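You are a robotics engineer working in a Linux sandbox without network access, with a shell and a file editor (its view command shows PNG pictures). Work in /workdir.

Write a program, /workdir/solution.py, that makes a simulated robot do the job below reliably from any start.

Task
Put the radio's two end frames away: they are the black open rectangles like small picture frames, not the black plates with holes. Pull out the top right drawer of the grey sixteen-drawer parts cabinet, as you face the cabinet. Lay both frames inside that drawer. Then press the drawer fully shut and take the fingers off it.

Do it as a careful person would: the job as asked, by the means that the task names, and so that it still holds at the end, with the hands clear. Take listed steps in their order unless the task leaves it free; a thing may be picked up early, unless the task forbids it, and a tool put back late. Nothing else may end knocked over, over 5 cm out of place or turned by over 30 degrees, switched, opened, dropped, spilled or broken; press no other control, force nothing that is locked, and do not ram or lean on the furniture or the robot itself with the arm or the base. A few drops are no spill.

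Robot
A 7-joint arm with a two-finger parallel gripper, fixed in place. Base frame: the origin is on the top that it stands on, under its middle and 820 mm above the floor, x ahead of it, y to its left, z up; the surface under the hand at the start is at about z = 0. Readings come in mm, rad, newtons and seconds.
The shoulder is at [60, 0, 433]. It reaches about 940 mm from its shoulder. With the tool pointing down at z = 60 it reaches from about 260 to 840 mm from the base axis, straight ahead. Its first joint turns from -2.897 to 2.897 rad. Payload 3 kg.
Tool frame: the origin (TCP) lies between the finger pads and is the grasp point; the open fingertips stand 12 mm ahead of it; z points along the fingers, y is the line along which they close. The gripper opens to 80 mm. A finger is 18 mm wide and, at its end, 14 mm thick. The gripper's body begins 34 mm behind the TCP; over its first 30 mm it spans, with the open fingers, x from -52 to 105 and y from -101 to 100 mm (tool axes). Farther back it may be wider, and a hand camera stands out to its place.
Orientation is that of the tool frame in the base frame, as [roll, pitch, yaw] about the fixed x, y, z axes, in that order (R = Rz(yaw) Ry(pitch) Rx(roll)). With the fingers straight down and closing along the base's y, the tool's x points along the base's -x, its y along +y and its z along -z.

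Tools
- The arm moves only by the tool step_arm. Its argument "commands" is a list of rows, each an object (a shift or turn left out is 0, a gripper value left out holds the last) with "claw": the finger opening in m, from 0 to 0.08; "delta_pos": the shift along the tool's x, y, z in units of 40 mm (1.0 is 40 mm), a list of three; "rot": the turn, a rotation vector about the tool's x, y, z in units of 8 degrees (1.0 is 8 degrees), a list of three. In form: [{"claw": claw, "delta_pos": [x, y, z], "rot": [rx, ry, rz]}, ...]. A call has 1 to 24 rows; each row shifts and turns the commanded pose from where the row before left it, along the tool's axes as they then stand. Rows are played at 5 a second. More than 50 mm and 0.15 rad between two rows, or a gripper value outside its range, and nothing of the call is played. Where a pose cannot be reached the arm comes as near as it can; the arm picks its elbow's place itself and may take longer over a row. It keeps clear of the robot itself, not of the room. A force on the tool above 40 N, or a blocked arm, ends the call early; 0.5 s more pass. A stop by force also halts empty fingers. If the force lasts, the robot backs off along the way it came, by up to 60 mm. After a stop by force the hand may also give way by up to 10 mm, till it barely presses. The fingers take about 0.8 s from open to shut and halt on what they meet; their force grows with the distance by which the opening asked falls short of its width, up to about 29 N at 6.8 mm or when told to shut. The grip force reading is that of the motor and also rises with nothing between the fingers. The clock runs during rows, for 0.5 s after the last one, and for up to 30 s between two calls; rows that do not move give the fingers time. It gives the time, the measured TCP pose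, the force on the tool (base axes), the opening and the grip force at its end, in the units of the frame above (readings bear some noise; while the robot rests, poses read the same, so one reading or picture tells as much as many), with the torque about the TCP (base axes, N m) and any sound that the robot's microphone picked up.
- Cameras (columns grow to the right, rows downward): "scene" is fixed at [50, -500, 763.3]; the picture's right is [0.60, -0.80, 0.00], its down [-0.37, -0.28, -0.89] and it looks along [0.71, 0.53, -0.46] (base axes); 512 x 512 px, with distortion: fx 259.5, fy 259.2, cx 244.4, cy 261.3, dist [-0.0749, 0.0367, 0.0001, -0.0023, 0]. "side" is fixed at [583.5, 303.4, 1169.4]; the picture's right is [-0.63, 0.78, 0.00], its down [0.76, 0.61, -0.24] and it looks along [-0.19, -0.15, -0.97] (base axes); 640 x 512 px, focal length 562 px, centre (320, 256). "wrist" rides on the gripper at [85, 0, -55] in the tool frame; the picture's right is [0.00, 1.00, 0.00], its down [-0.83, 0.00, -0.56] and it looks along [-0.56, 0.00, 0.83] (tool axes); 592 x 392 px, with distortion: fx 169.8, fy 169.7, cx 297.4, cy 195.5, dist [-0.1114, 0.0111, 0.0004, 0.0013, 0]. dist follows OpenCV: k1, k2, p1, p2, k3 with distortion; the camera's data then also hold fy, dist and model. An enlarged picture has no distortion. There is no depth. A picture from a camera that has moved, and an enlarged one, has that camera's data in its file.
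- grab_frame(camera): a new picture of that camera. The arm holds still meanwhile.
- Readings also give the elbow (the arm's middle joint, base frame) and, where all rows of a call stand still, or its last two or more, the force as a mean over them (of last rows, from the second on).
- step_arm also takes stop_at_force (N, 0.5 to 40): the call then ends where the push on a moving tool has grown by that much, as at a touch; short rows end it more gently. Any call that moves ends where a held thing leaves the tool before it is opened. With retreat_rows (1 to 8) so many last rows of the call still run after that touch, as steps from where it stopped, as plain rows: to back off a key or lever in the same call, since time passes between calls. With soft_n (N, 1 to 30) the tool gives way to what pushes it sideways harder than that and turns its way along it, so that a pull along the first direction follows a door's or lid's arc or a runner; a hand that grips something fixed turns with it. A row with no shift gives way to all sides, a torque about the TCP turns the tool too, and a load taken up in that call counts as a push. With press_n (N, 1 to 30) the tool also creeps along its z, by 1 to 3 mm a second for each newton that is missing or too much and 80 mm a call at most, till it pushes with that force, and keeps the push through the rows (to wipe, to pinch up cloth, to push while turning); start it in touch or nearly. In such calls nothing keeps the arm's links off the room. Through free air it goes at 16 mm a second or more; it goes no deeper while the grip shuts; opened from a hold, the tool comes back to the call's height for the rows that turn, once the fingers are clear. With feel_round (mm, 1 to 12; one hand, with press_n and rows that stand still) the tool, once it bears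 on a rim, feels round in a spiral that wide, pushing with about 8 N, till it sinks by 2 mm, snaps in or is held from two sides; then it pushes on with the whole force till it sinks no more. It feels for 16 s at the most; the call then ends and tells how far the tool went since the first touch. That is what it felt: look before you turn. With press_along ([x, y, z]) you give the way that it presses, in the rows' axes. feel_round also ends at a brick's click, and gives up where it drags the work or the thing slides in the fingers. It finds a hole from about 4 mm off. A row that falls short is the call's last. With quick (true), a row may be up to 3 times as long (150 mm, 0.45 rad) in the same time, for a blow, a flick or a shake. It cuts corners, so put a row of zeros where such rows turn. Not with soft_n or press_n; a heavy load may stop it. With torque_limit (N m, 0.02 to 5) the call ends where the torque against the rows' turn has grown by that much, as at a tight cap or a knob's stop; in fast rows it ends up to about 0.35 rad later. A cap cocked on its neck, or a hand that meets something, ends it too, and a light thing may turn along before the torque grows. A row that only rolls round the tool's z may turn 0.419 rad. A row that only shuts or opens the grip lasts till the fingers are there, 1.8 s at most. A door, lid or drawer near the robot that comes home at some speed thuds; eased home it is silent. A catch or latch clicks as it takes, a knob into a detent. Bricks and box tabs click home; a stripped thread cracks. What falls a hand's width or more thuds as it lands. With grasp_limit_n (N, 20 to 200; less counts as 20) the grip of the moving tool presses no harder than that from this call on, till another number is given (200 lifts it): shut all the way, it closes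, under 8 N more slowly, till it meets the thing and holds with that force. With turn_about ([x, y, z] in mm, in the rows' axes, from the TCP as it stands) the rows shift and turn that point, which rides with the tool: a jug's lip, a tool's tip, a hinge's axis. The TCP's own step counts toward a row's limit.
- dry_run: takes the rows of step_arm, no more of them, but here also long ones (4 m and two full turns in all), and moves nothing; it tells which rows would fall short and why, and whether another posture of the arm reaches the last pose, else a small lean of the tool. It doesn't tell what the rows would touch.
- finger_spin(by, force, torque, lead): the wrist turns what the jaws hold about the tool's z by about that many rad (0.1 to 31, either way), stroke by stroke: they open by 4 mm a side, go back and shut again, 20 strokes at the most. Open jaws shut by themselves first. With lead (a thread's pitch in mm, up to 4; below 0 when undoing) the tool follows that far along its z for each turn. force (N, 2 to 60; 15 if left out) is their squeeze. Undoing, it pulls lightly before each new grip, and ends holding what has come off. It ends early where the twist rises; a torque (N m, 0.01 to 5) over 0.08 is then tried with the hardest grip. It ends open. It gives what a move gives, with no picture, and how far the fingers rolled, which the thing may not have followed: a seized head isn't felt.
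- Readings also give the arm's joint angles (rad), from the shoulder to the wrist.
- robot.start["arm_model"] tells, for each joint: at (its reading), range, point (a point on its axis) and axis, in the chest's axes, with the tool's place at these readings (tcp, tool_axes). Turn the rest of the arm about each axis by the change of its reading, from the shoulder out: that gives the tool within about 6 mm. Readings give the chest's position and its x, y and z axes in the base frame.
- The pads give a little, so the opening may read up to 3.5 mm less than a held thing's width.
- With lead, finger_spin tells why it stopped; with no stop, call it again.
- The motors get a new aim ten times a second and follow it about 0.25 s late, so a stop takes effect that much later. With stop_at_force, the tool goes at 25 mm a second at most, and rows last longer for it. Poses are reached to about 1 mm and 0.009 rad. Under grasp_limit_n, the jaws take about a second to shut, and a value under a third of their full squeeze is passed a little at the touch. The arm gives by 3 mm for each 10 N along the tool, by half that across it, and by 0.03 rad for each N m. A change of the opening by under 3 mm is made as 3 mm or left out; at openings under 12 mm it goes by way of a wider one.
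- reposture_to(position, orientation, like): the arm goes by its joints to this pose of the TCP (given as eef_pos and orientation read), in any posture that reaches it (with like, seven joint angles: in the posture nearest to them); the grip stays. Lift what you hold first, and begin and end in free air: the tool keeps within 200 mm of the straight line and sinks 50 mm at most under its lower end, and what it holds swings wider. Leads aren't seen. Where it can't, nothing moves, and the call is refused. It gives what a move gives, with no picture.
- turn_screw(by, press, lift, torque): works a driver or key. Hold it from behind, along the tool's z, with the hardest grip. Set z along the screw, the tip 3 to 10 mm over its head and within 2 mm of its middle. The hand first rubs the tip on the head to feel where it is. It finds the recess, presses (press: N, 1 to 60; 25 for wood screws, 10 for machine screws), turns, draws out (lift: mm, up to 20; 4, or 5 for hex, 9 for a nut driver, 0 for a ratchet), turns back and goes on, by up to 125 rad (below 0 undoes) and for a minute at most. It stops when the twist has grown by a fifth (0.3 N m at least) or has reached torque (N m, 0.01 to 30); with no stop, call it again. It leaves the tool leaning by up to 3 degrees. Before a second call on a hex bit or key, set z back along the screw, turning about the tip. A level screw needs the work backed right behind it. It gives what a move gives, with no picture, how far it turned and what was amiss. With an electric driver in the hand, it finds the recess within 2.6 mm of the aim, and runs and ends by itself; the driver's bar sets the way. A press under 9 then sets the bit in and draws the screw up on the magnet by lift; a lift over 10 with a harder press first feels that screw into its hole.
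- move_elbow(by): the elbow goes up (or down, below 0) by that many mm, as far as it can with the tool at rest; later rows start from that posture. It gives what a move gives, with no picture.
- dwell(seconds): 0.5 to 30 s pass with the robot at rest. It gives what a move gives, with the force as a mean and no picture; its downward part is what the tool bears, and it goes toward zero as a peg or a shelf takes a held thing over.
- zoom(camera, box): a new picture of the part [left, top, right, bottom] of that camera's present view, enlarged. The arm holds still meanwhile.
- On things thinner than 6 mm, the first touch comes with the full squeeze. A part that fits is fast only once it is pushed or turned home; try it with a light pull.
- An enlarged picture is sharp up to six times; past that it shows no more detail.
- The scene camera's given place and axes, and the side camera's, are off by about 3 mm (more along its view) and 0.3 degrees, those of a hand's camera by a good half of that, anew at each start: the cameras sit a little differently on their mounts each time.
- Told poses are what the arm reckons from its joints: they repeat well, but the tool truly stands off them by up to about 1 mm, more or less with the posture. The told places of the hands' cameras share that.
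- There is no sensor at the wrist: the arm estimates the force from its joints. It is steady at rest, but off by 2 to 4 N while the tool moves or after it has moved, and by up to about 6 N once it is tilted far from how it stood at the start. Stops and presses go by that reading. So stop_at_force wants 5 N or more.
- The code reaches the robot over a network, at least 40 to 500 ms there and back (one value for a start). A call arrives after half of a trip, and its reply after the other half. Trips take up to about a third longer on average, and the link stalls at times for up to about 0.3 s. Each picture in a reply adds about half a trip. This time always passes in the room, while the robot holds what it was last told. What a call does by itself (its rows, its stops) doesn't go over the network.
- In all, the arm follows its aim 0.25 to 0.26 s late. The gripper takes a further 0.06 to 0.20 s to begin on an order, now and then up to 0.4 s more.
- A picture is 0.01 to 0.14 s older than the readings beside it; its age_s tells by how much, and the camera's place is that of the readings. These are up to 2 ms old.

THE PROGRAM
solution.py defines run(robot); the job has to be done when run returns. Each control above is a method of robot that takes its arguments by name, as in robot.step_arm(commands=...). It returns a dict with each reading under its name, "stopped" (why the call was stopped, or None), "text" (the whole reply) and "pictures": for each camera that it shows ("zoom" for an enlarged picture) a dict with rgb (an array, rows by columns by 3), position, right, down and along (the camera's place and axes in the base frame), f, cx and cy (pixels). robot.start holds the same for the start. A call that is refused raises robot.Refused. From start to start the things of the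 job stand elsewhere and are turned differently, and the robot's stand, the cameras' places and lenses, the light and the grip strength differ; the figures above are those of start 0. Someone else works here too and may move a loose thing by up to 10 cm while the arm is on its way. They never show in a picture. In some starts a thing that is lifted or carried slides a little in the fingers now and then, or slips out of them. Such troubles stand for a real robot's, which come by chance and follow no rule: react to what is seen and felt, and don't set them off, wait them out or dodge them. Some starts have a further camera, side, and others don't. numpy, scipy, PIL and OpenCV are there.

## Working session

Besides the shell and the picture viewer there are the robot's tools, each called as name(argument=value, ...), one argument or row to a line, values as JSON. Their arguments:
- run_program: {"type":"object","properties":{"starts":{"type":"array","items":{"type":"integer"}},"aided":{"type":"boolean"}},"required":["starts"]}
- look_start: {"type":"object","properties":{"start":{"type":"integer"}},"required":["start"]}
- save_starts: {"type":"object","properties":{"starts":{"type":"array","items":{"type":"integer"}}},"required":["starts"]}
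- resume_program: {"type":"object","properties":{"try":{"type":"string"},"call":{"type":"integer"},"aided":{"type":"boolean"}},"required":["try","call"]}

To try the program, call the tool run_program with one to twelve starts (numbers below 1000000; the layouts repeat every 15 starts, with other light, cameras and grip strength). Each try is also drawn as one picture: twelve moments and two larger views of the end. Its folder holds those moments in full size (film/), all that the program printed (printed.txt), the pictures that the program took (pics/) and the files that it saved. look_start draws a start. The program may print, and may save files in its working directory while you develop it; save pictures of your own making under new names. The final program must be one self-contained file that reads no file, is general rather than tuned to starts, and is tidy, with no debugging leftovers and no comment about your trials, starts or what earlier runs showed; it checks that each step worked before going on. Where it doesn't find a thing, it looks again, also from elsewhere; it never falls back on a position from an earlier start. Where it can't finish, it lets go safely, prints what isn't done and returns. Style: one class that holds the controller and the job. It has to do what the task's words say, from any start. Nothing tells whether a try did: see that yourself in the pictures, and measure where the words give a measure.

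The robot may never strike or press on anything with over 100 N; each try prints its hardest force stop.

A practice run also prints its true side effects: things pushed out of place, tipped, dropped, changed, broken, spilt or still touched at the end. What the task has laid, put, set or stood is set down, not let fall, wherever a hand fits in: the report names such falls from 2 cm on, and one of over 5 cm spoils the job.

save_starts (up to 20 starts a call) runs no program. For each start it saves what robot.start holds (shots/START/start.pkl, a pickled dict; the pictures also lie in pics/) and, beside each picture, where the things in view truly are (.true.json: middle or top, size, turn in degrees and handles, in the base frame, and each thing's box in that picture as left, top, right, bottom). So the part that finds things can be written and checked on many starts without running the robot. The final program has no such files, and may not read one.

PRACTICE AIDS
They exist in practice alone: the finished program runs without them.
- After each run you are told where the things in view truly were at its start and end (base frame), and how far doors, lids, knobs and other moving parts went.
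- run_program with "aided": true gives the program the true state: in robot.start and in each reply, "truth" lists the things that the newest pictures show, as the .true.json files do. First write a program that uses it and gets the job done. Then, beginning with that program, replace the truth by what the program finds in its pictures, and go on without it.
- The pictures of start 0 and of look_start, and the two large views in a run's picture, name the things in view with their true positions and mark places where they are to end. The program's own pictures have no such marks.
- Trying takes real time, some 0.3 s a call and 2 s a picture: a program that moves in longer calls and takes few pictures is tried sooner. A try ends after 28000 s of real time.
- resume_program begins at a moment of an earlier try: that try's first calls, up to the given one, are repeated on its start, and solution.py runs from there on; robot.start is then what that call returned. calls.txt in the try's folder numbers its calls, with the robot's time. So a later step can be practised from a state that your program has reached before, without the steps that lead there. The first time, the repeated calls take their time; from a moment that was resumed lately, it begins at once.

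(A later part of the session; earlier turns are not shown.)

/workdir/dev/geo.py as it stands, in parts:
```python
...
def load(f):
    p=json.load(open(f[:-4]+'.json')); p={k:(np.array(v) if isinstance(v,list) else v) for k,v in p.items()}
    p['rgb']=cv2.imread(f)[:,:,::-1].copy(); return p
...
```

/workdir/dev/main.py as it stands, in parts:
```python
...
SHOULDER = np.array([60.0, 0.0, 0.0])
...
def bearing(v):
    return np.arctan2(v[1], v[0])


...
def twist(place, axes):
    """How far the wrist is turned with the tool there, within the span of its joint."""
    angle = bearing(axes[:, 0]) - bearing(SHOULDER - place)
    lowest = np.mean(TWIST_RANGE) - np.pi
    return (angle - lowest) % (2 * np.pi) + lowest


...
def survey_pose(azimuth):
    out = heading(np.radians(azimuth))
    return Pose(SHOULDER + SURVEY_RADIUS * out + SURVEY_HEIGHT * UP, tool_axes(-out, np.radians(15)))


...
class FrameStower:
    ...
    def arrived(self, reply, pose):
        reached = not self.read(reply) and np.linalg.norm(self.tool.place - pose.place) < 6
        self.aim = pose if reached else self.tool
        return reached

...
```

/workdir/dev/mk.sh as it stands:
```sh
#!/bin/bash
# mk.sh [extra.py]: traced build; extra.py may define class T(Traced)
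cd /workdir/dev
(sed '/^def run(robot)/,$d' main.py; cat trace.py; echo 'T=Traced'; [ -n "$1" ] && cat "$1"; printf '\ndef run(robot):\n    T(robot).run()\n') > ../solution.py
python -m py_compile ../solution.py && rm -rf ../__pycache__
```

```bash
cd /workdir; sed -n 420,760p dev/main.py
```

```text
def fit_frame(views, guess, reaches, rise, tilt, size):
    """Fits a frame near a guess; its height, tilt and size may stray by about so much."""
    def frame(values):
        return Frame(guess.centre + values[:3], guess.axes @ turned(values[3:6]),
                     *(np.array(guess[2:]) + values[6:]))

    spread = [6, 6, rise, tilt, tilt, 0.15, 0.5 * size, size, 2 * size]
    values, share = fit_edges(views, lambda trial, view: frame_edges(frame(trial), view),
                              np.zeros(9), spread, reaches, 0.15)
    return frame(values), share


def flaws(frame, view):
    """How far a fitted frame is from an evenly black one with the ground showing through it."""
    def shade(xs, ys):
        x, y = np.meshgrid(xs, ys)
        return np.median(shades(view, frame.centre + np.dstack([x, y, 0 * x]) @ frame.axes.T)[0])

    along, both = np.linspace(-28, 28, 12), np.array([-1, 1])
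    bars = shade(along, both * (frame.width - 4))
    ends = shade(both * (frame.length - END_BAR / 2), along / 3)
    inside = shade(along, both * 4 + frame.skew)
    outside = shade(along, both * (frame.width + 9))
    excess = np.array([0.6 - (min(inside, outside) - bars), abs(inside - outside) - 0.2,
                       abs(ends - bars) - 0.15, abs(abs(frame.skew) - SKEW) - 0.7,
                       abs(frame.width - HALF_WIDTH) - 1.4])
    return np.maximum(excess, 0) @ [1.0, 0.4, 0.5, 0.1, 0.1]


def stereo_heights(first, second, centre, half, cell):
    """The height of what stands on each cell of a square, from two views; nan if not seen."""
    base = (second["eye"] - first["eye"]) * FLAT
    points = grid(centre, half + 90, 1.0, unit(base))
    images = [shades(view, points) for view in (first, second)]
    matcher = cv2.StereoSGBM_create(-16, 80, 5, 200, 1600, 1, 0, 8, 40, 2, cv2.STEREO_SGBM_MODE_HH)
    slip = matcher.compute(*(np.uint8(np.clip((top - 2.3) * 75, 0, 255) * seen)
                             for top, seen in images)) / 16
    good = (slip > -16) & cv2.erode(np.uint8(images[0][1]), np.ones((7, 7))).astype(bool)
    nearer = slip[good] / (np.linalg.norm(base) + slip[good])
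    cloud = points[good] + (first["eye"] - points[good]) * nearer[:, None]
    size = 2 * round(half / cell) + 1
    cells = np.round((cloud - centre)[:, :2] / cell).astype(int) + size // 2
    inside = ((cells >= 0) & (cells < size)).all(axis=1)
    heights = np.full((size, size), np.nan, np.float32)
    np.fmax.at(heights, (cells[inside, 1], cells[inside, 0]), cloud[inside, 2])
    return heights


def standing_things(views, centre, half=140, cell=2.0):
    """Points on the tops of the things round `centre`, from three views in an L."""
    heights = np.fmin(stereo_heights(views[0], views[1], centre, half, cell),
                      stereo_heights(views[2], views[1], centre, half, cell))
    heights = cv2.medianBlur(np.nan_to_num(heights, nan=centre[2]), 3)
    tall = heights > centre[2] + 8
    return grid(centre * FLAT, half, cell)[tall] + heights[tall][:, None] * UP


def litter(frame, view, pitch=0.5, margin=2.0):
    """Points in and round a frame at which a lead, a screw or the like lies."""
    local = grid(-FRAME_THICK * UP, 75, pitch)
    points = frame.centre + local @ frame.axes.T
    top, seen = shades(view, points)
    top = cv2.GaussianBlur(top, (0, 0), 1.0)
    bars = np.zeros(top.shape, bool)
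    eye = (view["eye"] - frame.centre) @ frame.axes
    for rise in (0, FRAME_THICK):
        x, y, _ = np.moveaxis(local + (eye - local) * rise / (eye[2] + FRAME_THICK), 2, 0)
        to_end = frame.length - END_BAR - np.abs(x)
        to_side = frame.width - LONG_BAR - np.abs(y - frame.skew)
        opening = (np.minimum(to_end, to_side) > margin) & (to_end + to_side > CHAMFER + 2 * margin)
        bars |= (np.abs(x) < frame.length + margin) & (np.abs(y) < frame.width + margin) & ~opening
    top -= np.median(top[seen & ~bars])
    top[bars] = 0
    ground = (cv2.medianBlur(np.uint8(np.clip(top * 80 + 128, 0, 255)), 41) - 128.0) / 80
    return points[seen & ~bars & ((top - ground < -0.55) | (top - ground > 0.45) | (top < -0.85))]


def clearance(tcp, axes, points):
    """How far the hand's underside stays above points, a few stray ones aside."""
    x, y, z = ((points - tcp) @ axes).T
    gaps = np.full(len(points), np.inf)
    for low, high, half, underside in UNDERSIDE:
        under = (x > low - 3) & (x < high + 3) & (np.abs(y) < half + 3)
        gaps[under] = np.minimum(gaps[under], z[under] - underside)
    return np.sort(np.append(gaps, np.full(6, 50.0)))[5]


def jaw_opening(bar_width):
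    return bar_width + 9.0


def plan_grasps(frame, things, scraps):
    """Ways to pinch one bar of a frame, one finger in its opening, the best first."""
    sites = [(x * EX + (side * (frame.width - LONG_BAR / 2) + frame.skew / 2) * EY, EX,
              LONG_BAR - side * frame.skew, 0.05 * abs(x) + 0.3 * side * frame.skew)
             for side in (-1, 1) for x in range(-15, 16, 5)]
    sites += [(side * (frame.length - END_BAR / 2) * EX + 0.4 * frame.skew * EY, EY, END_BAR, 14.0)
              for side in (-1, 1)]
    steep = frame.axes[2, 2] < np.cos(np.radians(7))
    grasps = []
    for place, along, width, cost in sites:
        bar = frame.centre + frame.axes @ place
        for way in (frame.axes @ along, -frame.axes @ along):
            down = -frame.axes[:, 2]
            axes = np.column_stack([way, np.cross(down, way), down]) if steep else tool_axes(way)
            if not twist_fits(bar, axes):
                continue
            x, y, _ = np.abs((scraps - bar) @ axes).T
            in_the_way = np.sum((x < FINGER_HALF + 2) & (y < jaw_opening(width) / 2 + TIP_THICK + 2))
            room = clearance(bar + axes[:, 2] * (FRAME_THICK - FINGERTIP), axes, things)
            grasps.append(Grasp(cost + 0.8 * abs(twist(bar, axes)) + min(in_the_way / 3, 25)
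                                + 0.1 * max(0, 20 - room) + 2 * min(max(0, 2 - room), 25),
                                bar, axes, width, np.sign((frame.centre - bar) @ axes[:, 1]),
                                along is EY))
    return sorted(grasps, key=lambda grasp: grasp.cost)


# ---------------------------------------------------------------- the controller and the job

class FrameStower:
    def __init__(self, robot):
        self.robot = robot
        self.read(robot.start)
        self.aim = self.tool       # the commanded pose, from which rows go on
        self.camera_shift = np.zeros(3)
        self.lens = make_view(robot.start["pictures"]["wrist"], self.camera_shift)
        self.cabinet = None        # x, y, z, yaw
        self.opening = 0.0
        self.drawer_floor = None   # how the floor of the open drawer looked last
        self.sightings = []        # (likeness, place) of what may be frames, the best first
        self.failed_grasps = []
        self.free_place = None     # where a frame can be set down
        self.stowed = 0

    # ---- moving

    def read(self, reply):
        self.tool = Pose(np.array(reply["eef_pos"], float),
                         Rotation.from_euler("xyz", reply["orientation"]).as_matrix())
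        self.gap = reply["finger_gap"]
        return reply["stopped"]

    def arrived(self, reply, pose):
        reached = not self.read(reply) and np.linalg.norm(self.tool.place - pose.place) < 6
        self.aim = pose if reached else self.tool
        return reached

    def move(self, *legs, **options):
        """Plays the rows for these legs. Tells whether their end was reached without a stop."""
        path = [self.aim]
        for leg in legs:
            path += route(path[-1], leg)
        for first in range(0, len(path) - 1, 24):
            part, rows = path[first:first + 25], []
            for (place, axes), (next_place, next_axes) in zip(part, part[1:]):
                turn = Rotation.from_matrix(axes.T @ next_axes).as_rotvec(degrees=True)
                rows.append({"delta_pos": ((next_place - place) @ axes / 40).tolist(),
                             "rot": (turn / 8).tolist()})
            if not self.arrived(self.robot.step_arm(commands=rows, **options), part[-1]):
                return False
        return True

    def line(self, place, axes=None, step=35.0, **options):
        return self.move(Leg([place], axes, step), **options)

    def rise_to(self, z):
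        return self.aim.place[2] > z - 1 or self.line(at_height(self.aim.place, z))

    def reposture(self, pose):
        """Goes to a pose by the joints, into the posture with the elbow straight up."""
        like = [float(bearing(pose.place - SHOULDER)), -0.4, 0, 2.3, 0, 1.0, float(-twist(*pose))]
        angles = Rotation.from_matrix(pose.axes).as_euler("xyz")
        try:
            return self.arrived(self.robot.reposture_to(
                position=pose.place.tolist(), orientation=angles.tolist(), like=like), pose)
        except self.robot.Refused:
            return False

    def travel(self, place, axes):
        """Takes the empty hand to a pose: up, across at a safe height, and down."""
        passed = [self.aim.place, *round_the_base(self.aim.place, place)]
        safe = HIGH if any(self.near_cabinet(point) for point in passed) else LOW
        self.rise_to(safe)
        above = at_height(place, max(place[2], safe))
        if not self.move(Leg(round_the_base(self.aim.place, above), axes)):
            self.rise_to(HIGH + 60)
            if not self.reposture(Pose(at_height(place, max(place[2], HIGH + 60)), axes)):
                return False
        return np.linalg.norm(self.aim.place - place) < 0.5 or self.line(place, axes)

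    def go(self, place, axes):
        if not self.travel(place, axes):
            raise Unfinished("the hand could not get to where it had to")

    def set_jaws(self, opening):
        if self.read(self.robot.step_arm(commands=[{"claw": float(opening) / 1000}])):
            self.aim = self.tool

    def holds(self, width):
        return width - 3.5 < self.gap < width + 2

    # ---- looking

    def picture_of(self, points):
        """The part of the hand camera's view that holds these points, enlarged."""
        lens = dict(self.lens, eye=CAMERA_AT, axes=CAMERA_AXES)
        u, v, _ = project(lens, (points.reshape(-1, 3) - self.tool.place) @ self.tool.axes)
        rows, columns = lens["grey"].shape
        left, top = int(np.clip(u.min(), 0, columns - 40)), int(np.clip(v.min(), 0, rows - 40))
        box = [left, top, int(np.clip(u.max(), left + 40, columns)), int(np.clip(v.max(), top + 40, rows))]
        return self.robot.zoom(camera="wrist", box=box)["pictures"]["zoom"]

    def look(self, centre, half):
        """The hand camera's view of the level square round `centre`."""
        square = grid(centre, half, half, unit(self.tool.axes[:, 0] * FLAT))
        return make_view(self.picture_of(square), self.camera_shift)

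    def calibrate(self):
        """Finds where the hand camera truly sits, if the fingers are seen clearly."""
        pads = np.array([(x, y, z) for x in (-20, 25) for y in (-62, 62) for z in (-8, 22)])
        picture = self.picture_of(self.tool.place + pads @ self.tool.axes.T)
        shift, share = fit_camera_shift(picture, self.gap)
        if share > 0.85:
            self.camera_shift = shift

    def survey_from(self, azimuth):
        """Looks over the bench from high up, and notes what looks like a frame."""
        self.go(*survey_pose(azimuth))
        if not self.camera_shift.any() and self.gap > 70:
            self.calibrate()
        centre = SHOULDER + 500 * heading(np.radians(azimuth)) + FRAME_THICK * UP
        view = self.look(centre, 260)
        for height in (0, 22, 45):
            for _, spot, yaw in spot_frames(view, centre + height * UP, 400)[:6]:
                frame, share = fit_frame([view], level_frame(spot, yaw), (6, 4, 2.5), 0.5, 0.05, 1)
                if share - flaws(frame, view) > 0.5:
                    self.note(frame.centre, share - flaws(frame, view))

    def note(self, place, likeness):
        """Adds a sighting; of those at one place the best is kept."""
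        ranked = sorted(self.sightings + [(likeness, place)], key=lambda sighting: -sighting[0])
        self.sightings = []
        for sighting in ranked:
            if all(np.linalg.norm((sighting[1] - other)[:2]) > 45 for _, other in self.sightings):
                self.sightings.append(sighting)

    # ---- the cabinet

    def cabinet_point(self, x, y, z):
        return self.cabinet[:3] + turned(self.cabinet[3] * UP) @ np.array([x, y, z])

    def in_cabinet_axes(self, points):
        return (points - self.cabinet[:3]) @ turned(self.cabinet[3] * UP)

    def near_cabinet(self, place):
        if self.cabinet is None:
            return False
        x, y, _ = self.in_cabinet_axes(place)
        return x < PULL + TAB_FRONT + HAND_RADIUS and y < CABINET_RIGHT + HAND_RADIUS

    def facing_cabinet(self, lean=0.0):
        return tool_axes(heading(self.cabinet[3]), lean)

    def locate_cabinet(self):
        self.set_jaws(80)
        for azimuth in (45, 70, 20, 95):
            if self.reposture(survey_pose(azimuth)):
                break
        views = []
        for azimuths in ((45, 5, 85), (105, 65, 25, -15, -50)):
            for azimuth in azimuths:
                self.survey_from(azimuth)
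                picture = self.robot.grab_frame(camera="wrist")["pictures"]["wrist"]
                views.append(make_view(picture, self.camera_shift))
            pose, share = find_cabinet(views)
            if share > 0.38 and self.measure_cabinet(pose):
                return
            self.rise_to(HIGH)
            self.cabinet = None
        raise Unfinished("the parts cabinet was not found")

    def measure_cabinet(self, pose):
        """Measures the pose from near by, and makes sure that this is the right column."""
        for _ in range(3):
            self.cabinet, views = pose, []
            for x, y, z in ((85, -85, 385), (85, 10, 350)):
                if not self.travel(self.cabinet_point(x, y, z), self.facing_cabinet(TAB_LEAN)):
                    return False
                views.append(self.look(self.cabinet_point(0, y / 2 - 10, 240), 115))
            pose, share = fit_cabinet(views, front_edges(range(3), range(2)), pose,
                                      [8, 8, 3, 0.03], (10, 5, 2.5))
            beyond, own = (fit_cabinet(views[1:], front_edges([column], range(2)), pose,
                                       [0.1, 0.1, 0.1, 0.001], (4,))[1] for column in (-1, 0))
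            if share > 0.5 and own > 0.6 and beyond < 0.5:
                self.cabinet = pose
                return True
            step = COLUMN if beyond >= 0.5 else -COLUMN if own <= 0.6 else 0
            pose = pose + np.append(turned(pose[3] * UP) @ EY * step, 0)
        return False

    # ---- the drawer

    def open_drawer(self):
        """Pinches the tab by its side edges and pulls; the grip tells that the drawer came along."""
        for _ in range(3):
            axes, out = self.facing_cabinet(TAB_LEAN), heading(self.cabinet[3])
            grip = self.cabinet_point(TAB_FRONT - 1, 0, TAB_HIGH + 2)
            self.go(grip + 30 * out, axes)
            self.set_jaws(2 * TAB_HALF + 17)
            self.line(grip, axes, step=5, stop_at_force=7)
            self.set_jaws(0)
            start = self.tool.place
            if self.holds(2 * TAB_HALF):
                self.line(self.aim.place + PULL * out, axes, step=5, stop_at_force=18)
            self.opening, came_along = (self.tool.place - start) @ out, self.holds(2 * TAB_HALF)
            self.set_jaws(2 * TAB_HALF + 17)
            self.line(self.aim.place + 20 * out, axes)
            if came_along and self.opening > PULL - 5:
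                self.drawer_floor = self.look_into_drawer()
                return
            self.shut_drawer()
            if not self.measure_cabinet(self.cabinet):
                break
        raise Unfinished("the drawer could not be pulled out")

    def shut_drawer(self):
        """Eases the drawer home with the shut fingers, till two presses end at the same place."""
        axes, out = self.facing_cabinet(TAB_LEAN), heading(self.cabinet[3])
        home = self.cabinet_point(TAB_FRONT + FINGERTIP, 0, TAB_HIGH + 2)
        self.go(home + (self.opening + 20) * out, axes)
        self.set_jaws(0)
        self.line(home + 8 * out, axes, step=5, stop_at_force=12)
        before = np.inf
        for force in (8, 8, 14, 14):
            stopped = not self.line(home - 10 * out, axes, step=1.5, stop_at_force=force)
            left = (self.tool.place - home) @ out
            shut, before = stopped and abs(left) < 5 and abs(left - before) < 1, left
            self.line(self.aim.place + 6 * out, axes)
            if shut:
                break
```

```bash
cd /workdir; sed -n 760,1030p dev/main.py; ls runs; cat dev/geo.py dev/mont.py
```

```text
                break
        self.opening = 0.0 if shut else max(left, 0.0)
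        self.line(self.aim.place + 25 * out, axes, step=15)
        if not shut:
            raise Unfinished("the drawer does not go fully home")

    def look_into_drawer(self):
        """The shades on the floor of the open drawer, always seen from the same pose."""
        self.go(self.cabinet_point(self.opening - 90, 0, HIGH), self.facing_cabinet())
        middle = self.cabinet_point(self.opening - 70, 0, DRAWER_FLOOR + FRAME_THICK)
        points = grid(middle, 66, 1.0, heading(self.cabinet[3]))
        inside = np.abs(self.in_cabinet_axes(points[:, 0])[:, 1]) < DRAWER_HALF - 2
        return cv2.blur(shades(self.look(middle, 70), points[inside])[0], (3, 3))

    def drawer_has_gained_a_frame(self):
        before, self.drawer_floor = self.drawer_floor, self.look_into_drawer()
        change = self.drawer_floor - before
        return np.sum(change - np.median(change) < -0.5) > 200

    # ---- finding a frame

    def find_frame(self):
        """Goes through the sightings, and looks over the bench again while none is a frame."""
        for azimuth in (None, 45, 5, 85, 25, 65, -30, 110):
            if azimuth is not None:
                self.survey_from(azimuth)
            while self.sightings:
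                found = self.inspect(self.sightings.pop(0)[1])
                if found:
                    return found
        return None

    def inspect(self, place):
        """Measures the frame near a place from three sides. Gives it with its grasps, or None."""
        for _ in range(3):
            views = self.look_from_three_sides(place)
            if not views:
                return None
            fits = [fit_frame(views, level_frame(spot, yaw), (9, 5, 3, 1.5), 12, 0.15, 1)
                    for height in (5, 25, 48)
                    for _, spot, yaw in spot_frames(views[2], at_height(place, height), 170)[:3]]
            frames = [frame for frame, share in fits if share - flaws(frame, views[2]) > 0.5]
            ranks = [share - flaws(frame, views[2]) - np.linalg.norm(frame.centre - place) / 500
                     for frame, share in fits if share - flaws(frame, views[2]) > 0.5]
            if not frames:
                return None
            frame = frames[np.argmax(ranks)]
            offset, place = np.linalg.norm((frame.centre - place)[:2]), frame.centre
            if offset < 30:
                close = self.look(place, 65)
                frame, share = fit_frame(views + [close], frame, (3, 1.5), 5, 0.1, 1)
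                if share - flaws(frame, close) > 0.55:
                    things = standing_things(views, place - FRAME_THICK * UP)
                    return frame, plan_grasps(frame, things, litter(frame, close))
        return None

    def look_from_three_sides(self, place):
        """Three views of a place from the corners of an L, clear of the cabinet and the wall."""
        x, y, _ = self.in_cabinet_axes(place)
        above = self.cabinet_point(max(x, HAND_RADIUS + 35 - CABINET_DEPTH), y, 0)
        out = unit((above - SHOULDER) * FLAT)
        corners = [above + ahead * out + aside * np.cross(UP, out)
                   for ahead, aside in ((-15, 30), (30, 30), (30, -30))]
        height, views = HIGH if any(map(self.near_cabinet, corners)) else place[2] + 225, []
        for corner in corners:
            if not self.travel(at_height(corner, height), tool_axes(-out)):
                return None
            views.append(self.look(place, 150))
        return views

    # ---- handling a frame

    def usable(self, grasps, opening):
        """The grasps that keep the hand off the bench, wall, cabinet and drawer, untried first."""
        def has_room(grasp):
            tcp = grasp.bar + (FRAME_THICK - FINGERTIP) * grasp.axes[:, 2]
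            x, y, z = self.in_cabinet_axes(tcp + HAND_OUTLINE @ grasp.axes.T).T
            return not np.any((z < 2) | (x < 6 - CABINET_DEPTH)
                              | (x < TAB_FRONT + 6) & (y < CABINET_RIGHT + 6)
                              | (x < opening + TAB_FRONT + 6) & (y < DRAWER_HALF + 6))

        def failures(grasp):
            return sum(np.linalg.norm(grasp.bar - other.bar) < 8
                       and grasp.axes[:, 0] @ other.axes[:, 0] > 0.9 for other in self.failed_grasps)

        drawer = self.cabinet_point(PULL / 2, 0, 0)
        return sorted((grasp for grasp in grasps if has_room(grasp)
                       and twist_fits(drawer, self.laying_axes(grasp))), key=failures)

    def pick(self, frame, grasp):
        """Takes the frame by one bar. Gives the frame in tool axes, or None."""
        down = grasp.axes[:, 2]
        self.set_jaws(jaw_opening(grasp.width))
        if not self.travel(grasp.bar - 75 * down, grasp.axes):
            self.failed_grasps.append(grasp)
            return None
        seen, share = fit_frame([self.look(frame.centre, 55)], frame, (4, 2, 1.5), 0.2, 0.005, 0.1)
        if share < 0.5 or np.linalg.norm(seen.centre - frame.centre) > 4:
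            return None
        bar = seen.centre + seen.axes @ ((grasp.bar - frame.centre) @ frame.axes)
        touch = bar - FINGERTIP * down
        if (self.line(touch - 45 * down, grasp.axes)
                and self.line(touch - 3 * down, step=5, stop_at_force=7)):
            self.line(touch + (FRAME_THICK + 3) * down, step=1.5, stop_at_force=7)
        if (self.tool.place - touch) @ down > 2.5:
            self.set_jaws(0)
            held, start = seen_from(self.tool, seen), self.aim
            if self.holds(grasp.width):
                if self.line(start.place - 20 * down, step=5, stop_at_force=10):
                    if self.holds(grasp.width):
                        return held
                elif self.holds(grasp.width):
                    self.line(start.place, step=3, stop_at_force=7)
            self.set_jaws(jaw_opening(grasp.width))
        self.failed_grasps.append(grasp)
        self.line(bar - 75 * down, grasp.axes, step=15)
        return None

    def carry(self, place, axes):
        """Carries the held frame low over the bench, parallel to the cabinet's front."""
        x, y, z = self.in_cabinet_axes(self.aim.place)
        end_x, end_y, _ = self.in_cabinet_axes(place)
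        clear_x, clear_y = max(x, HAND_RADIUS - CABINET_DEPTH), max(y, CABINET_RIGHT + HAND_RADIUS)
        legs = [Leg([self.cabinet_point(x, y, max(z, CARRY))])]
        if (clear_x, clear_y) != (x, y):
            legs.append(Leg([self.cabinet_point(clear_x, clear_y, max(z, CARRY))]))
        corner = self.cabinet_point(end_x, clear_y, CARRY)
        return self.move(*legs, Leg([corner, self.cabinet_point(end_x, end_y, CARRY)], axes))

    def set_down(self):
        """Lays the held frame on the bench where one has lain before, and lets go."""
        if self.carry(*self.free_place):
            self.line(self.free_place.place + 30 * UP)
            self.line(self.free_place.place - 4 * UP, step=3, stop_at_force=7)
        elif self.gap > 3:
            self.line(at_height(self.aim.place, FINGERTIP), step=5, stop_at_force=7)
        self.set_jaws(self.gap + 6)
        self.line(self.aim.place + 60 * UP, step=15)

    def check_hold(self, held):
        """Looks at the frame in the fingers. Gives it in tool axes, or None if it has slid."""
        place, axes = self.tool
        expected = held._replace(centre=place + axes @ held.centre, axes=axes @ held.axes)
        seen, share = fit_frame([self.look(expected.centre, 55)], expected, (6, 3, 1.5), 1.5, 0.06, 0.1)
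        seen = seen_from(self.tool, seen)
        firm = share > 0.55 and seen.centre[2] < held.centre[2] + 1.6 and seen.axes[2, 2] < -0.985
        return seen if firm else None

    def laying_axes(self, grasp):
        """The frame lies along the drawer; held by an end, it points into the cabinet."""
        if not grasp.at_end:
            return self.facing_cabinet()
        right = heading(self.cabinet[3] + np.pi / 2)
        return turned(RIM_SLOPE * right) @ tool_axes(-grasp.side * right)

    def laying_places(self, grasp, held):
        """Where the tool is as the frame has passed the rim, and as the palm is just above that."""
        front = self.opening + DRAWER_INNER_FRONT
        fingers = grasp.width / 2 + np.array([MIDDLE_THICK, ROOT_THICK + 2])
        if grasp.at_end:
            reach = abs(held.centre[1]) + held.length
            x = (front - fingers + reach - [0, 16]) / 2
            y, rim = np.full(2, grasp.side * held.centre[0]), CABINET_TOP - RIM_SLOPE * x[1]
        else:
            reach = abs(held.centre[1]) + held.width
            x = np.full(2, max(front / 2 - 5 + 10 * self.stowed - held.centre[0], 56))
            y, rim = grasp.side * (reach - fingers) / 2, DRAWER_RIM
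        return [self.cabinet_point(*place) for place in zip(x, y, (DRAWER_RIM - 6, rim + 2 + PALM))]

    def lay_in_drawer(self, grasp, held):
        """Takes the held frame to the drawer and lays it in. Tells whether it got near enough."""
        axes = self.laying_axes(grasp)
        x = self.in_cabinet_axes(self.laying_places(grasp, held)[0])[0]
        beside = self.cabinet_point(x, CABINET_RIGHT + HAND_RADIUS, CARRY)
        held = self.carry(beside, axes) and self.holds(grasp.width) and self.check_hold(held)
        if not held:
            return False
        entry, deepest = self.laying_places(grasp, held)
        over = at_height(entry, DRAWER_RIM + 32)
        if self.move(Leg([at_height(beside, over[2])]), Leg([over]), Leg([entry], step=20)):
            for nudge in (0, 2, -2, 0):
                self.line(deepest + nudge * axes[:, 1], step=5, stop_at_force=7)
                if self.tool.place[2] < deepest[2] + 4 or not self.holds(grasp.width):
                    break
                self.line(self.aim.place + 4 * UP)
            self.set_jaws(max(self.gap + 4.5, 12.5))
            self.move(Leg([entry], step=15), Leg([at_height(entry, HIGH)]))
        elif self.holds(grasp.width):
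            self.rise_to(over[2])
            self.move(Leg([at_height(beside, over[2])]), Leg([beside]))
            return False
        return True

    def stow(self, frame, grasp):
        """One attempt to get a frame from the bench into the open drawer."""
        held = self.pick(frame, grasp)
        if held is None:
            self.note(frame.centre, SURE)
            return
        if self.free_place is None:
            self.free_place = Pose(grasp.bar + (FINGERTIP - FRAME_THICK) * UP, grasp.axes)
        reached_drawer = self.lay_in_drawer(grasp, held)
        if not reached_drawer and self.holds(grasp.width):
            self.set_down()
        last_held = at_height(self.tool.place, FRAME_THICK)
        if reached_drawer and self.drawer_has_gained_a_frame():
            self.stowed += 1
        else:
            self.note(last_held, SURE)

    def fetch_from_under_drawer(self):
        """Shuts the drawer to see and reach what is below, and moves a frame away from there."""
        self.shut_drawer()
        for _ in range(3):
            self.note(self.cabinet_point(PULL / 2, DRAWER_HALF, FRAME_THICK), SURE)
            found = self.find_frame()
            if not found:
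                raise Unfinished("a frame was not found")
            frame, grasps = found[0], self.usable(found[1], 0)
            if not grasps or self.free_place is None:
                raise Unfinished("a frame lies where the hand has no room")
            if self.pick(frame, grasps[0]):
                self.set_down()
                self.note(at_height(self.tool.place, FRAME_THICK), SURE)
                break
        self.open_drawer()

    # ---- the job

    def put_frames_in(self):
        self.locate_cabinet()
        self.open_drawer()
        for _ in range(14):
            found = self.find_frame()
            grasps = found and self.usable(found[1], self.opening)
            if grasps:
                self.stow(found[0], grasps[0])
            else:
                self.fetch_from_under_drawer()
            if self.stowed == FRAME_COUNT:
                return
        raise Unfinished("a frame could not be picked up and kept hold of")

    def let_go(self):
        if self.free_place is not None and 3 < self.gap < LONG_BAR + SKEW + 0.5:
            self.set_down()
        self.rise_to(HIGH + 40)

    def attempt(self, step):
        try:
            step()
        except (Unfinished, self.robot.Refused) as trouble:
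            print(f"Stopped: {trouble}.")

    def run(self):
        self.attempt(self.put_frames_in)
        self.attempt(self.let_go)
        if self.opening > 0:
            self.attempt(self.shut_drawer)
            self.attempt(self.let_go)
        if self.stowed < FRAME_COUNT:
            print(f"Not done: {FRAME_COUNT - self.stowed} of the end frames not laid in the drawer.")
        if self.opening > 0:
            print(f"Not done: the drawer still stands out by {self.opening:.0f} mm.")


def run(robot):
    FrameStower(robot).run()
002_start0
003_start0
004_start0
005_start11
005_start13
005_start3
005_start5
005_start7
005_start9
006_start20
006_start22
006_start23
006_start25
006_start26
006_start29
006_start33
006_start36
007_start0
007_start22
007_start29
008_start0
008_start1
008_start2
008_start3
008_start4
008_start5
009_start1
010_start1
011_start1
012_start1
013_start2
014_start1
015_start1
015_start16
015_start31
015_start6
015_start7
015_start8
016_start8
017_start8
018_start1
018_start10
018_start7
018_start9
import numpy as np, cv2, pickle, json
from scipy.spatial.transform import Rotation as Rot
def project(pic,P):
    d=np.asarray(P,float)-np.asarray(pic['position'])
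    z=d@np.asarray(pic['along']); zz=np.maximum(z,1e-6)
    x=d@np.asarray(pic['right'])/zz; y=d@np.asarray(pic['down'])/zz
    if pic.get('dist') is not None:
        k1,k2,p1,p2,k3=pic['dist']; r=x*x+y*y; g=1+k1*r+k2*r*r
        x,y=x*g+2*p1*x*y+p2*(r+2*x*x),y*g+p1*(r+2*y*y)+2*p2*x*y
    return pic['cx']+pic['f']*x,pic['cy']+pic.get('fy',pic['f'])*y
def load(f):
    p=json.load(open(f[:-4]+'.json')); p={k:(np.array(v) if isinstance(v,list) else v) for k,v in p.items()}
    p['rgb']=cv2.imread(f)[:,:,::-1].copy(); return p
def ortho(pic,o,ex,ey,xr,yr,s,grid=10,gain=1):
    xs=np.arange(xr[0],xr[1],1/s); ys=np.arange(yr[0],yr[1],1/s)
    P=np.asarray(o,float)+xs[None,:,None]*np.asarray(ex,float)+ys[:,None,None]*np.asarray(ey,float)
    u,v=project(pic,P)
    im=cv2.remap(pic['rgb'][:,:,::-1].copy(),u.astype('f4'),v.astype('f4'),cv2.INTER_CUBIC)
    im=np.clip(im*float(gain),0,255).astype('u1')
    if grid:
        ov=im.copy()
        for g in range(int(np.ceil(xr[0]/grid))*grid,int(xr[1]),grid):
            k=int(round((g-xr[0])*s)); cv2.line(ov,(k,0),(k,im.shape[0]),(0,0,255) if g==0 else (0,200,0),1); cv2.putText(im,str(g),(k+1,10),0,0.33,(0,255,255),1); cv2.putText(ov,str(g),(k+1,10),0,0.33,(0,255,255),1)
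        for g in range(int(np.ceil(yr[0]/grid))*grid,int(yr[1]),grid):
            k=int(round((g-yr[0])*s)); cv2.line(ov,(0,k),(im.shape[1],k),(0,0,255) if g==0 else (0,200,0),1); cv2.putText(im,str(g),(1,k-1),0,0.33,(0,255,255),1); cv2.putText(ov,str(g),(1,k-1),0,0.33,(0,255,255),1)
        im=cv2.addWeighted(im,0.75,ov,0.25,0)
    return im
import sys,cv2,numpy as np
out,n=sys.argv[1],int(sys.argv[2]); fs=sys.argv[3:]
ims=[cv2.imread(f) for f in fs]
H=max(i.shape[0] for i in ims); W=max(i.shape[1] for i in ims)
T=[]
for f,i in zip(fs,ims):
    t=np.zeros((H,W,3),np.uint8); t[:i.shape[0],:i.shape[1]]=i; cv2.putText(t,f[-32:],(3,14),0,0.45,(0,255,255),1); T.append(t)
while len(T)%n: T.append(np.zeros((H,W,3),np.uint8))
cv2.imwrite(out,np.vstack([np.hstack(T[k:k+n]) for k in range(0,len(T),n)]))
```

```bash
cd /workdir; cat runs/018_start7/calls.txt | cut -c1-400 | head -30; cat runs/018_start7/printed.txt | head -20; ls runs/018_start7; python - <<'E'
import pickle,numpy as np
for s in range(20):
    st=pickle.load(open(f'shots/{s}/start.pkl','rb'))
    print(s,np.round(st['eef_pos']),np.round(st['orientation'],2),[k for k in st if 'joint' in k], np.round(st.get('joint angles',st.get('joint_angles',[0])),2))
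print(st['arm_model']); print(st.keys())
E
```

```text
1 0.9 s step_arm
2 2.9 s step_arm
SHORT [-51.9, 337.0, 555.4] [321.6, 261.6, 500.0] | Stopped: the hand could not get to where it had to.
Not done: 2 of the end frames not laid in the drawer.
calls.txt
film
film.png
pics
printed.txt
solution.py
0 [396. -50. 558.] [3.14 0.   3.14] ['joint angles'] [ 0.03 -0.7  -0.13  2.38 -0.08  1.46 -0.06]
1 [402. 307. 506.] [-3.14 -0.    3.14] ['joint angles'] [ 0.69 -0.31  0.04  2.21  0.01  1.24  0.72]
2 [466. 166. 606.] [-3.14  0.   -3.14] ['joint angles'] [ 0.33 -0.37  0.05  2.01  0.02  1.5   0.37]
3 [-59. 384. 598.] [-3.14  0.   -3.14] ['joint angles'] [ 1.44 -0.52  0.32  2.13  0.16  1.51  1.72]
4 [403. 288. 518.] [3.14 0.   3.14] ['joint angles'] [ 0.65 -0.35  0.04  2.22  0.02  1.27  0.69]
5 [504. -75. 544.] [-3.14  0.    3.14] ['joint angles'] [-0.15 -0.35 -0.02  2.15 -0.    1.34 -0.16]
6 [343. 414. 509.] [ 3.14  0.   -3.14] ['joint angles'] [ 0.91 -0.18  0.06  2.08  0.01  1.25  0.96]
7 [-83. 326. 560.] [ 3.14  0.   -3.14] ['joint angles'] [ 0.68 -1.12  0.76  2.28  0.69  1.78  1.24]
8 [361. 275. 551.] [-3.14  0.   -3.14] ['joint angles'] [ 0.68 -0.48  0.05  2.25  0.02  1.38  0.72]
9 [375. -40. 528.] [3.14 0.   3.14] ['joint angles'] [ 0.18 -0.8  -0.22  2.51 -0.16  1.42  0.04]
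10 [ -8. 376. 559.] [ 3.14  0.   -3.14] ['joint angles'] [ 1.21 -0.62  0.41  2.28  0.24  1.45  1.52]
11 [ 27. 514. 602.] [-3.14  0.    3.14] ['joint angles'] [ 0.7  -0.22  0.83  1.79  0.16  1.5   1.51]
12 [420. 268. 545.] [-3.14  0.   -3.14] ['joint angles'] [ 0.6  -0.35  0.03  2.15  0.01  1.34  0.63]
13 [425. 251. 499.] [3.14 0.   3.14] ['joint angles'] [ 0.56 -0.36  0.04  2.28  0.01  1.23  0.59]
14 [454. 121. 579.] [3.14 0.   3.14] ['joint angles'] [ 0.22 -0.47  0.06  2.16  0.03  1.44  0.27]
15 [ 478. -133.  564.] [ 3.14 -0.   -3.14] ['joint angles'] [-0.29 -0.38 -0.02  2.13 -0.01  1.4  -0.3 ]
16 [471. 259. 559.] [ 3.14  0.   -3.14] ['joint angles'] [ 0.51 -0.24  0.04  2.01  0.01  1.37  0.55]
17 [ 63. 376. 559.] [3.14 0.   3.14] ['joint angles'] [ 1.21 -0.61  0.27  2.3   0.15  1.43  1.41]
18 [-106.  466.  507.] [ 3.14  0.   -3.14] ['joint angles'] [ 1.18 -0.26  0.66  2.1   0.17  1.26  1.78]
19 [404.  76. 505.] [3.14 0.   3.14] ['joint angles'] [ 0.32 -0.66 -0.09  2.5  -0.05  1.31  0.27]
{'at': [0.32411, -0.66253, -0.08727, 2.496, -0.0548, 1.30551, 0.27035], 'range': [[-2.86234, 2.86234], [-1.72788, 1.72788], [-2.86234, 2.86234], [0.10472, 3.03687], [-2.86234, 2.86234], [-0.57596, 3.12414], [-3.64774, 2.07694]], 'point': [[60.0, 0.0, 0.0], [60.0, 0.0, 0.0], [-124.2, -61.9, 249.2], [-60.5, -48.1, 299.7], [318.7, 52.0, 279.0], [318.7, 52.0, 279.0], [403.6, 75.6, 172.1]], 'axis': [[0.0, 0.0, 1.0], [-0.3185, 0.9479, 0.0], [-0.5831, -0.1959, 0.7885], [-0.2521, 0.9662, 0.0536], [0.9304, 0.2572, -0.2611], [-0.2663, 0.9639, 0.0007], [0.0009, 0.001, -1.0]], 'slides': [False, False, False, False, False, False, False], 'tcp': [403.7, 75.7, 72.1], 'tool_axes': [[-1.0, 0.0008, -0.0009], [0.0007, 1.0, 0.001], [0.0009, 0.001, -1.0]]}
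dict_keys(['stopped', 'text', 'time', 'eef_pos', 'orientation', 'contact_force', 'ft_torque', 'finger_gap', 'grip_force', 'joint angles', 'elbow', 'chest position', 'chest axes', 'pictures', 'arm_model'])
```

```bash
cd /workdir; cat dev/exp5.py | head -40; cat > dev/exp8.py <<'E'
class T(Traced):
    def rp(self,pose,like):
        angles = Rotation.from_matrix(pose.axes).as_euler("xyz")
        try:
            kw={} if like is None else {'like':[float(v) for v in like]}
            r=self.robot.reposture_to(position=pose.place.tolist(), orientation=angles.tolist(), **kw)
            print('OK',np.round(pose.place),np.round(r['joint angles'],2),r['time'],r['stopped']); self.arrived(r,pose); return True
        except self.robot.Refused as e:
            print('REF',np.round(pose.place),like is not None,str(e)[:260]); return False
    def run(self):
        print(np.round(self.robot.start['joint angles'],2))
        for az in (45,70,95):
            p=survey_pose(az)
            if self.rp(p,[bearing(p.place-SHOULDER),-0.4,0,2.3,0,1.0,0]): return
        p=self.tool
        if self.rp(p,[bearing(p.place-SHOULDER),-0.6,0,2.3,0,1.4,-twist(*p)]):
            p=survey_pose(45); self.rp(p,[bearing(p.place-SHOULDER),-0.4,0,2.3,0,1.0,0]); return
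        for az in (45,70,95):
            p=survey_pose(az)
            if self.rp(p,None): return
E
dev/mk.sh exp8.py
```

```text
def pitched(e,deg):
    t=np.radians(deg); return tool(e*np.sin(t)-UP*np.cos(t),-e)
SH=np.array([60.,0,0])
def run(robot):
    a=Arm(robot); a.v=False
    T=robot.start['truth']; a.log['truth']=T; a.log['start']=robot.start['pictures']
    dr=[t for t in T if t['name']=='top right parts cabinet drawer'][0]
    n=unit(dr['axis']); h=np.array(dr['handles'][0]); lat=np.cross(n,UP)
    for k,az in enumerate((70,35,0)):
        e=head(np.radians(az)); p=SH+e*370+UP*500; R=pitched(e,15)
        if k==0:
            o=a.take(robot.reposture_to(position=list(p),orientation=list(Rot.from_matrix(R).as_euler('xyz')),like=[np.radians(az),-0.4,0,2.3,0,1.0,0]))
            a.cp=p; a.cR=R; print(np.round(a.p-p,1),o['joint angles'],o['time'],o['stopped'])
            a.shot('fing',[190,200,404,320])
        else: a.move(p,R)
        a.shot(f's{k}'); a.shot(f'z{k}',[170,40,424,200])
    fr=[t for t in a.log['z1']['truth'] if t['name']=='end frame']; a.log['frames']=fr
    a.move(a.cp,claw=0.02); a.shot('fing2',[240,210,354,300])
    for k,f in enumerate(fr):
        C=np.array(f['centre']); C[2]=0; e=unit(C-SH); t=np.cross(UP,e); G=tool(-UP,-e)
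        for j,(de,dt) in enumerate(((20,-30),(20,30),(-30,30))):
            a.move(C+e*de+t*dt+UP*220,G); a.shot(f'f{k}_{j}',[150,15,444,230])
        a.move(C+UP*130+e*35,G); a.shot(f'c{k}',[230,60,364,170])
    a.move(a.cp*[1,1,0]+UP*380)
    R=pitched(-n,20)
    a.move(h+n*70+UP*120+lat*90,R); a.shot('cab0',[190,90,404,250])
    a.move(h+n*60+UP*70,R); a.shot('cab1',[200,110,394,270])
    a.save()
    if abs(h[1]-365)<.1:
        for q in ([0,0,-30],[0,0,-0.1],[-30,0,0]):
            o=robot.dry_run(commands=[{'delta_pos':q}]); print(o)
```

run_program(
  starts=[7],
)

```text
start 7: the program ran to its end; ended at 2 s after 7 calls; force stops 0; side effects: none; picture: runs/019_start7/film.png
truly, at the start (base frame, mm): top right parts cabinet drawer middle [212.0, 728.0, 248.0], slid to 0.0 (shut 0.0, open 125.0); end frame middle [406.0, 185.0, 4.0], turned -42.0 degrees; top right parts cabinet drawer inside top [213.0, 729.0, 231.0], turned -45.0 degrees; end frame middle [474.0, 330.0, 5.0], turned -143.0 degrees
truly, at the end (base frame, mm): top right parts cabinet drawer middle [212.0, 728.0, 248.0], slid to 0.0 (shut 0.0, open 125.0); end frame middle [406.0, 185.0, 4.0], turned -42.0 degrees; end frame middle [474.0, 330.0, 5.0], turned -143.0 degrees
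truly, parts that move: top right parts cabinet drawer slides from 0 (shut) to 125 (open) mm: 0 at the start, 0 to 0 on the way, 0 at the end
[ 0.68 -1.12  0.76  2.28  0.69  1.78  1.24]
REF [322. 262. 500.] True it found no way there; nothing moved
REF [187. 348. 500.] True it found no way there; nothing moved
REF [ 28. 369. 500.] True it found no way there; nothing moved
REF [-83. 326. 560.] True it found no way there; nothing moved
REF [322. 262. 500.] False it found no way there; nothing moved
REF [187. 348. 500.] False it found no way there; nothing moved
REF [ 28. 369. 500.] False it found no way there; nothing moved
```

```bash
cd /workdir; head -5 runs/005_start7/printed.txt; head -5 runs/005_start7/calls.txt; echo; head -20 runs/015_start7/printed.txt; head -5 runs/015_start7/calls.txt; grep -n "reposture" runs/005_start7/solution.py; head -3 runs/007_start22/printed.txt runs/006_start22/printed.txt; grep -n "reposture" runs/00[67]_start22/solution.py
```

```text
move [111.6 626.6 413. ] err [-148.5 -124.1  113.7] [ -1.22 -18.37  -6.55] F [0.9, 1.2, 0.0] gap 80.1 q [-0.2 -1.4  1.   1.9  1.2  2.   0.3] stop None t 28.0
1 1.6 s step_arm
2 1.8 s grab_frame
3 2.2 s zoom
4 2.5 s zoom
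5 3.8 s step_arm

Traceback (most recent call last):
  File "solution.py", line 860, in run
    FrameStower(robot).run()
    ~~~~~~~~~~~~~~~~~~~~~~^^
  File "solution.py", line 850, in run
    self.locate_cabinet()
    ~~~~~~~~~~~~~~~~~~~^^
  File "solution.py", line 665, in locate_cabinet
    views += [self.survey_from(azimuth) for azimuth in azimuths]
              ~~~~~~~~~~~~~~~~^^^^^^^^^
  File "solution.py", line 616, in survey_from
    move(place, tool_axes(-out, np.radians(15)))
    ~~~~^^^^^^^^^^^^^^^^^^^^^^^^^^^^^^^^^^^^^^^^
  File "solution.py", line 558, in reposture
    stopped = self.read(self.robot.reposture_to(
                        ~~~~~~~~~~~~~~~~~~~~~~~^
==> runs/007_start22/printed.txt <==
cabinet [212.4 729.1  -0.8] 224.96201525245428 [[406. 186.   5.]
 [476. 332.   5.]]
pulled 122.47068007456038

==> runs/006_start22/printed.txt <==
[-0.  -0.5  0.7] [1.197, -0.766, 0.021, 2.651, 0.017, 0.995, -0.014] 3.1 None
runs/006_start22/solution.py:61:            o=a.take(robot.reposture_to(position=list(p),orientation=list(Rot.from_matrix(R).as_euler('xyz')),like=[np.radians(az),-0.4,0,2.3,0,1.0,0]))
runs/007_start22/solution.py:542:    def reposture(self, place, axes):
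runs/007_start22/solution.py:545:        stopped = self.read(self.robot.reposture_to(
runs/007_start22/solution.py:561:            self.reposture(place * FLAT + max(place[2], HIGH + 60) * UP, axes)
runs/007_start22/solution.py:602:        move = self.travel if self.camera_shift.any() else self.reposturehead: cannot open 'runs/015_start7/calls.txt' for reading: No such file or directory
```

View /workdir/runs/019_start7/film.png

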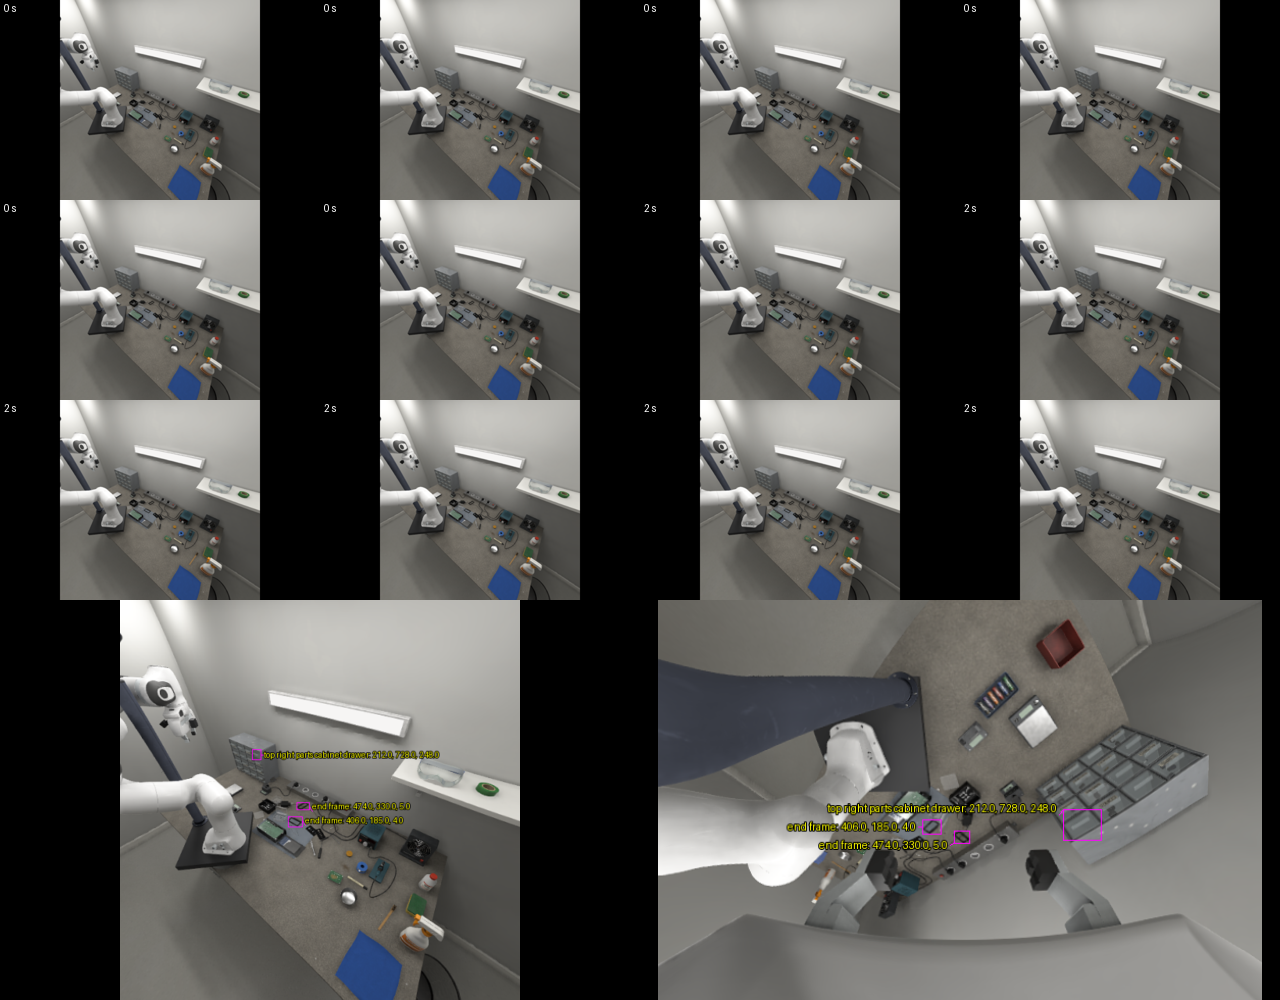

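```bash
cd /workdir; ls shots/7/pics shots/7 shots/3/pics shots/10/pics; python dev/mont.py dev/m.png 2 shots/7/pics/*scene.png shots/7/pics/*wrist.png shots/3/pics/*scene.png shots/10/pics/*scene.png; python - <<'E'
import pickle,numpy as np
for s in (3,7,10,11,17,18,0):
    st=pickle.load(open(f'shots/{s}/start.pkl','rb'))
    print(s,st['elbow'],np.round(np.array(st['arm_model']['point'])+[0,0,433]).tolist(), st['pictures']['scene']['position'])
E
```

```text
shots/10/pics:
000_scene.json
000_scene.png
000_scene.true.json
000_side.json
000_side.png
000_side.true.json
000_wrist.json
000_wrist.png
000_wrist.true.json

shots/3/pics:
000_scene.json
000_scene.png
000_scene.true.json
000_side.json
000_side.png
000_side.true.json
000_wrist.json
000_wrist.png
000_wrist.true.json

shots/7:
pics
start.pkl

shots/7/pics:
000_scene.json
000_scene.png
000_scene.true.json
000_side.json
000_side.png
000_side.true.json
000_wrist.json
000_wrist.png
000_wrist.true.json
3 [22.9, -85.1, 746.0] [[60.0, 0.0, 433.0], [60.0, 0.0, 433.0], [40.0, -155.0, 708.0], [23.0, -85.0, 746.0], [-46.0, 298.0, 805.0], [-46.0, 298.0, 805.0], [-59.0, 385.0, 698.0]] [ 400.  -500.   923.3]
7 [-177.0, -118.0, 623.9] [[60.0, 0.0, 433.0], [60.0, 0.0, 433.0], [-162.0, -178.0, 571.0], [-177.0, -117.0, 624.0], [-111.0, 242.0, 767.0], [-111.0, 242.0, 767.0], [-83.0, 326.0, 660.0]] [ 400.  -650.   923.3]
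10 [-14.1, -104.0, 733.9] [[60.0, 0.0, 433.0], [60.0, 0.0, 433.0], [-5.0, -173.0, 689.0], [-14.0, -104.0, 734.0], [-12.0, 288.0, 766.0], [-12.0, 288.0, 766.0], [-7.0, 376.0, 659.0]] [220.  500.  923.4]
11 [9.8, 37.1, 753.9] [[60.0, 0.0, 433.0], [60.0, 0.0, 433.0], [8.0, -44.0, 742.0], [10.0, 37.0, 754.0], [22.0, 426.0, 809.0], [22.0, 426.0, 809.0], [28.0, 514.0, 702.0]] [ 400.  -650.   763.3]
17 [-1.1, -100.1, 738.2] [[60.0, 0.0, 433.0], [60.0, 0.0, 433.0], [-4.0, -169.0, 692.0], [-1.0, -100.0, 738.0], [49.0, 288.0, 766.0], [49.0, 288.0, 766.0], [63.0, 376.0, 659.0]] [ 400.  -500.   923.4]
18 [6.0, 1.0, 755.0] [[60.0, 0.0, 433.0], [60.0, 0.0, 433.0], [29.0, -76.0, 738.0], [6.0, 1.0, 755.0], [-88.0, 380.0, 714.0], [-88.0, 380.0, 714.0], [-106.0, 466.0, 607.0]] [ 400.  -500.   923.3]
0 [-80.8, -15.0, 727.0] [[60.0, 0.0, 433.0], [60.0, 0.0, 433.0], [-144.0, -6.0, 674.0], [-81.0, -15.0, 727.0], [308.0, -45.0, 766.0], [308.0, -45.0, 766.0], [396.0, -50.0, 658.0]] [  50.  -500.   763.3]
```

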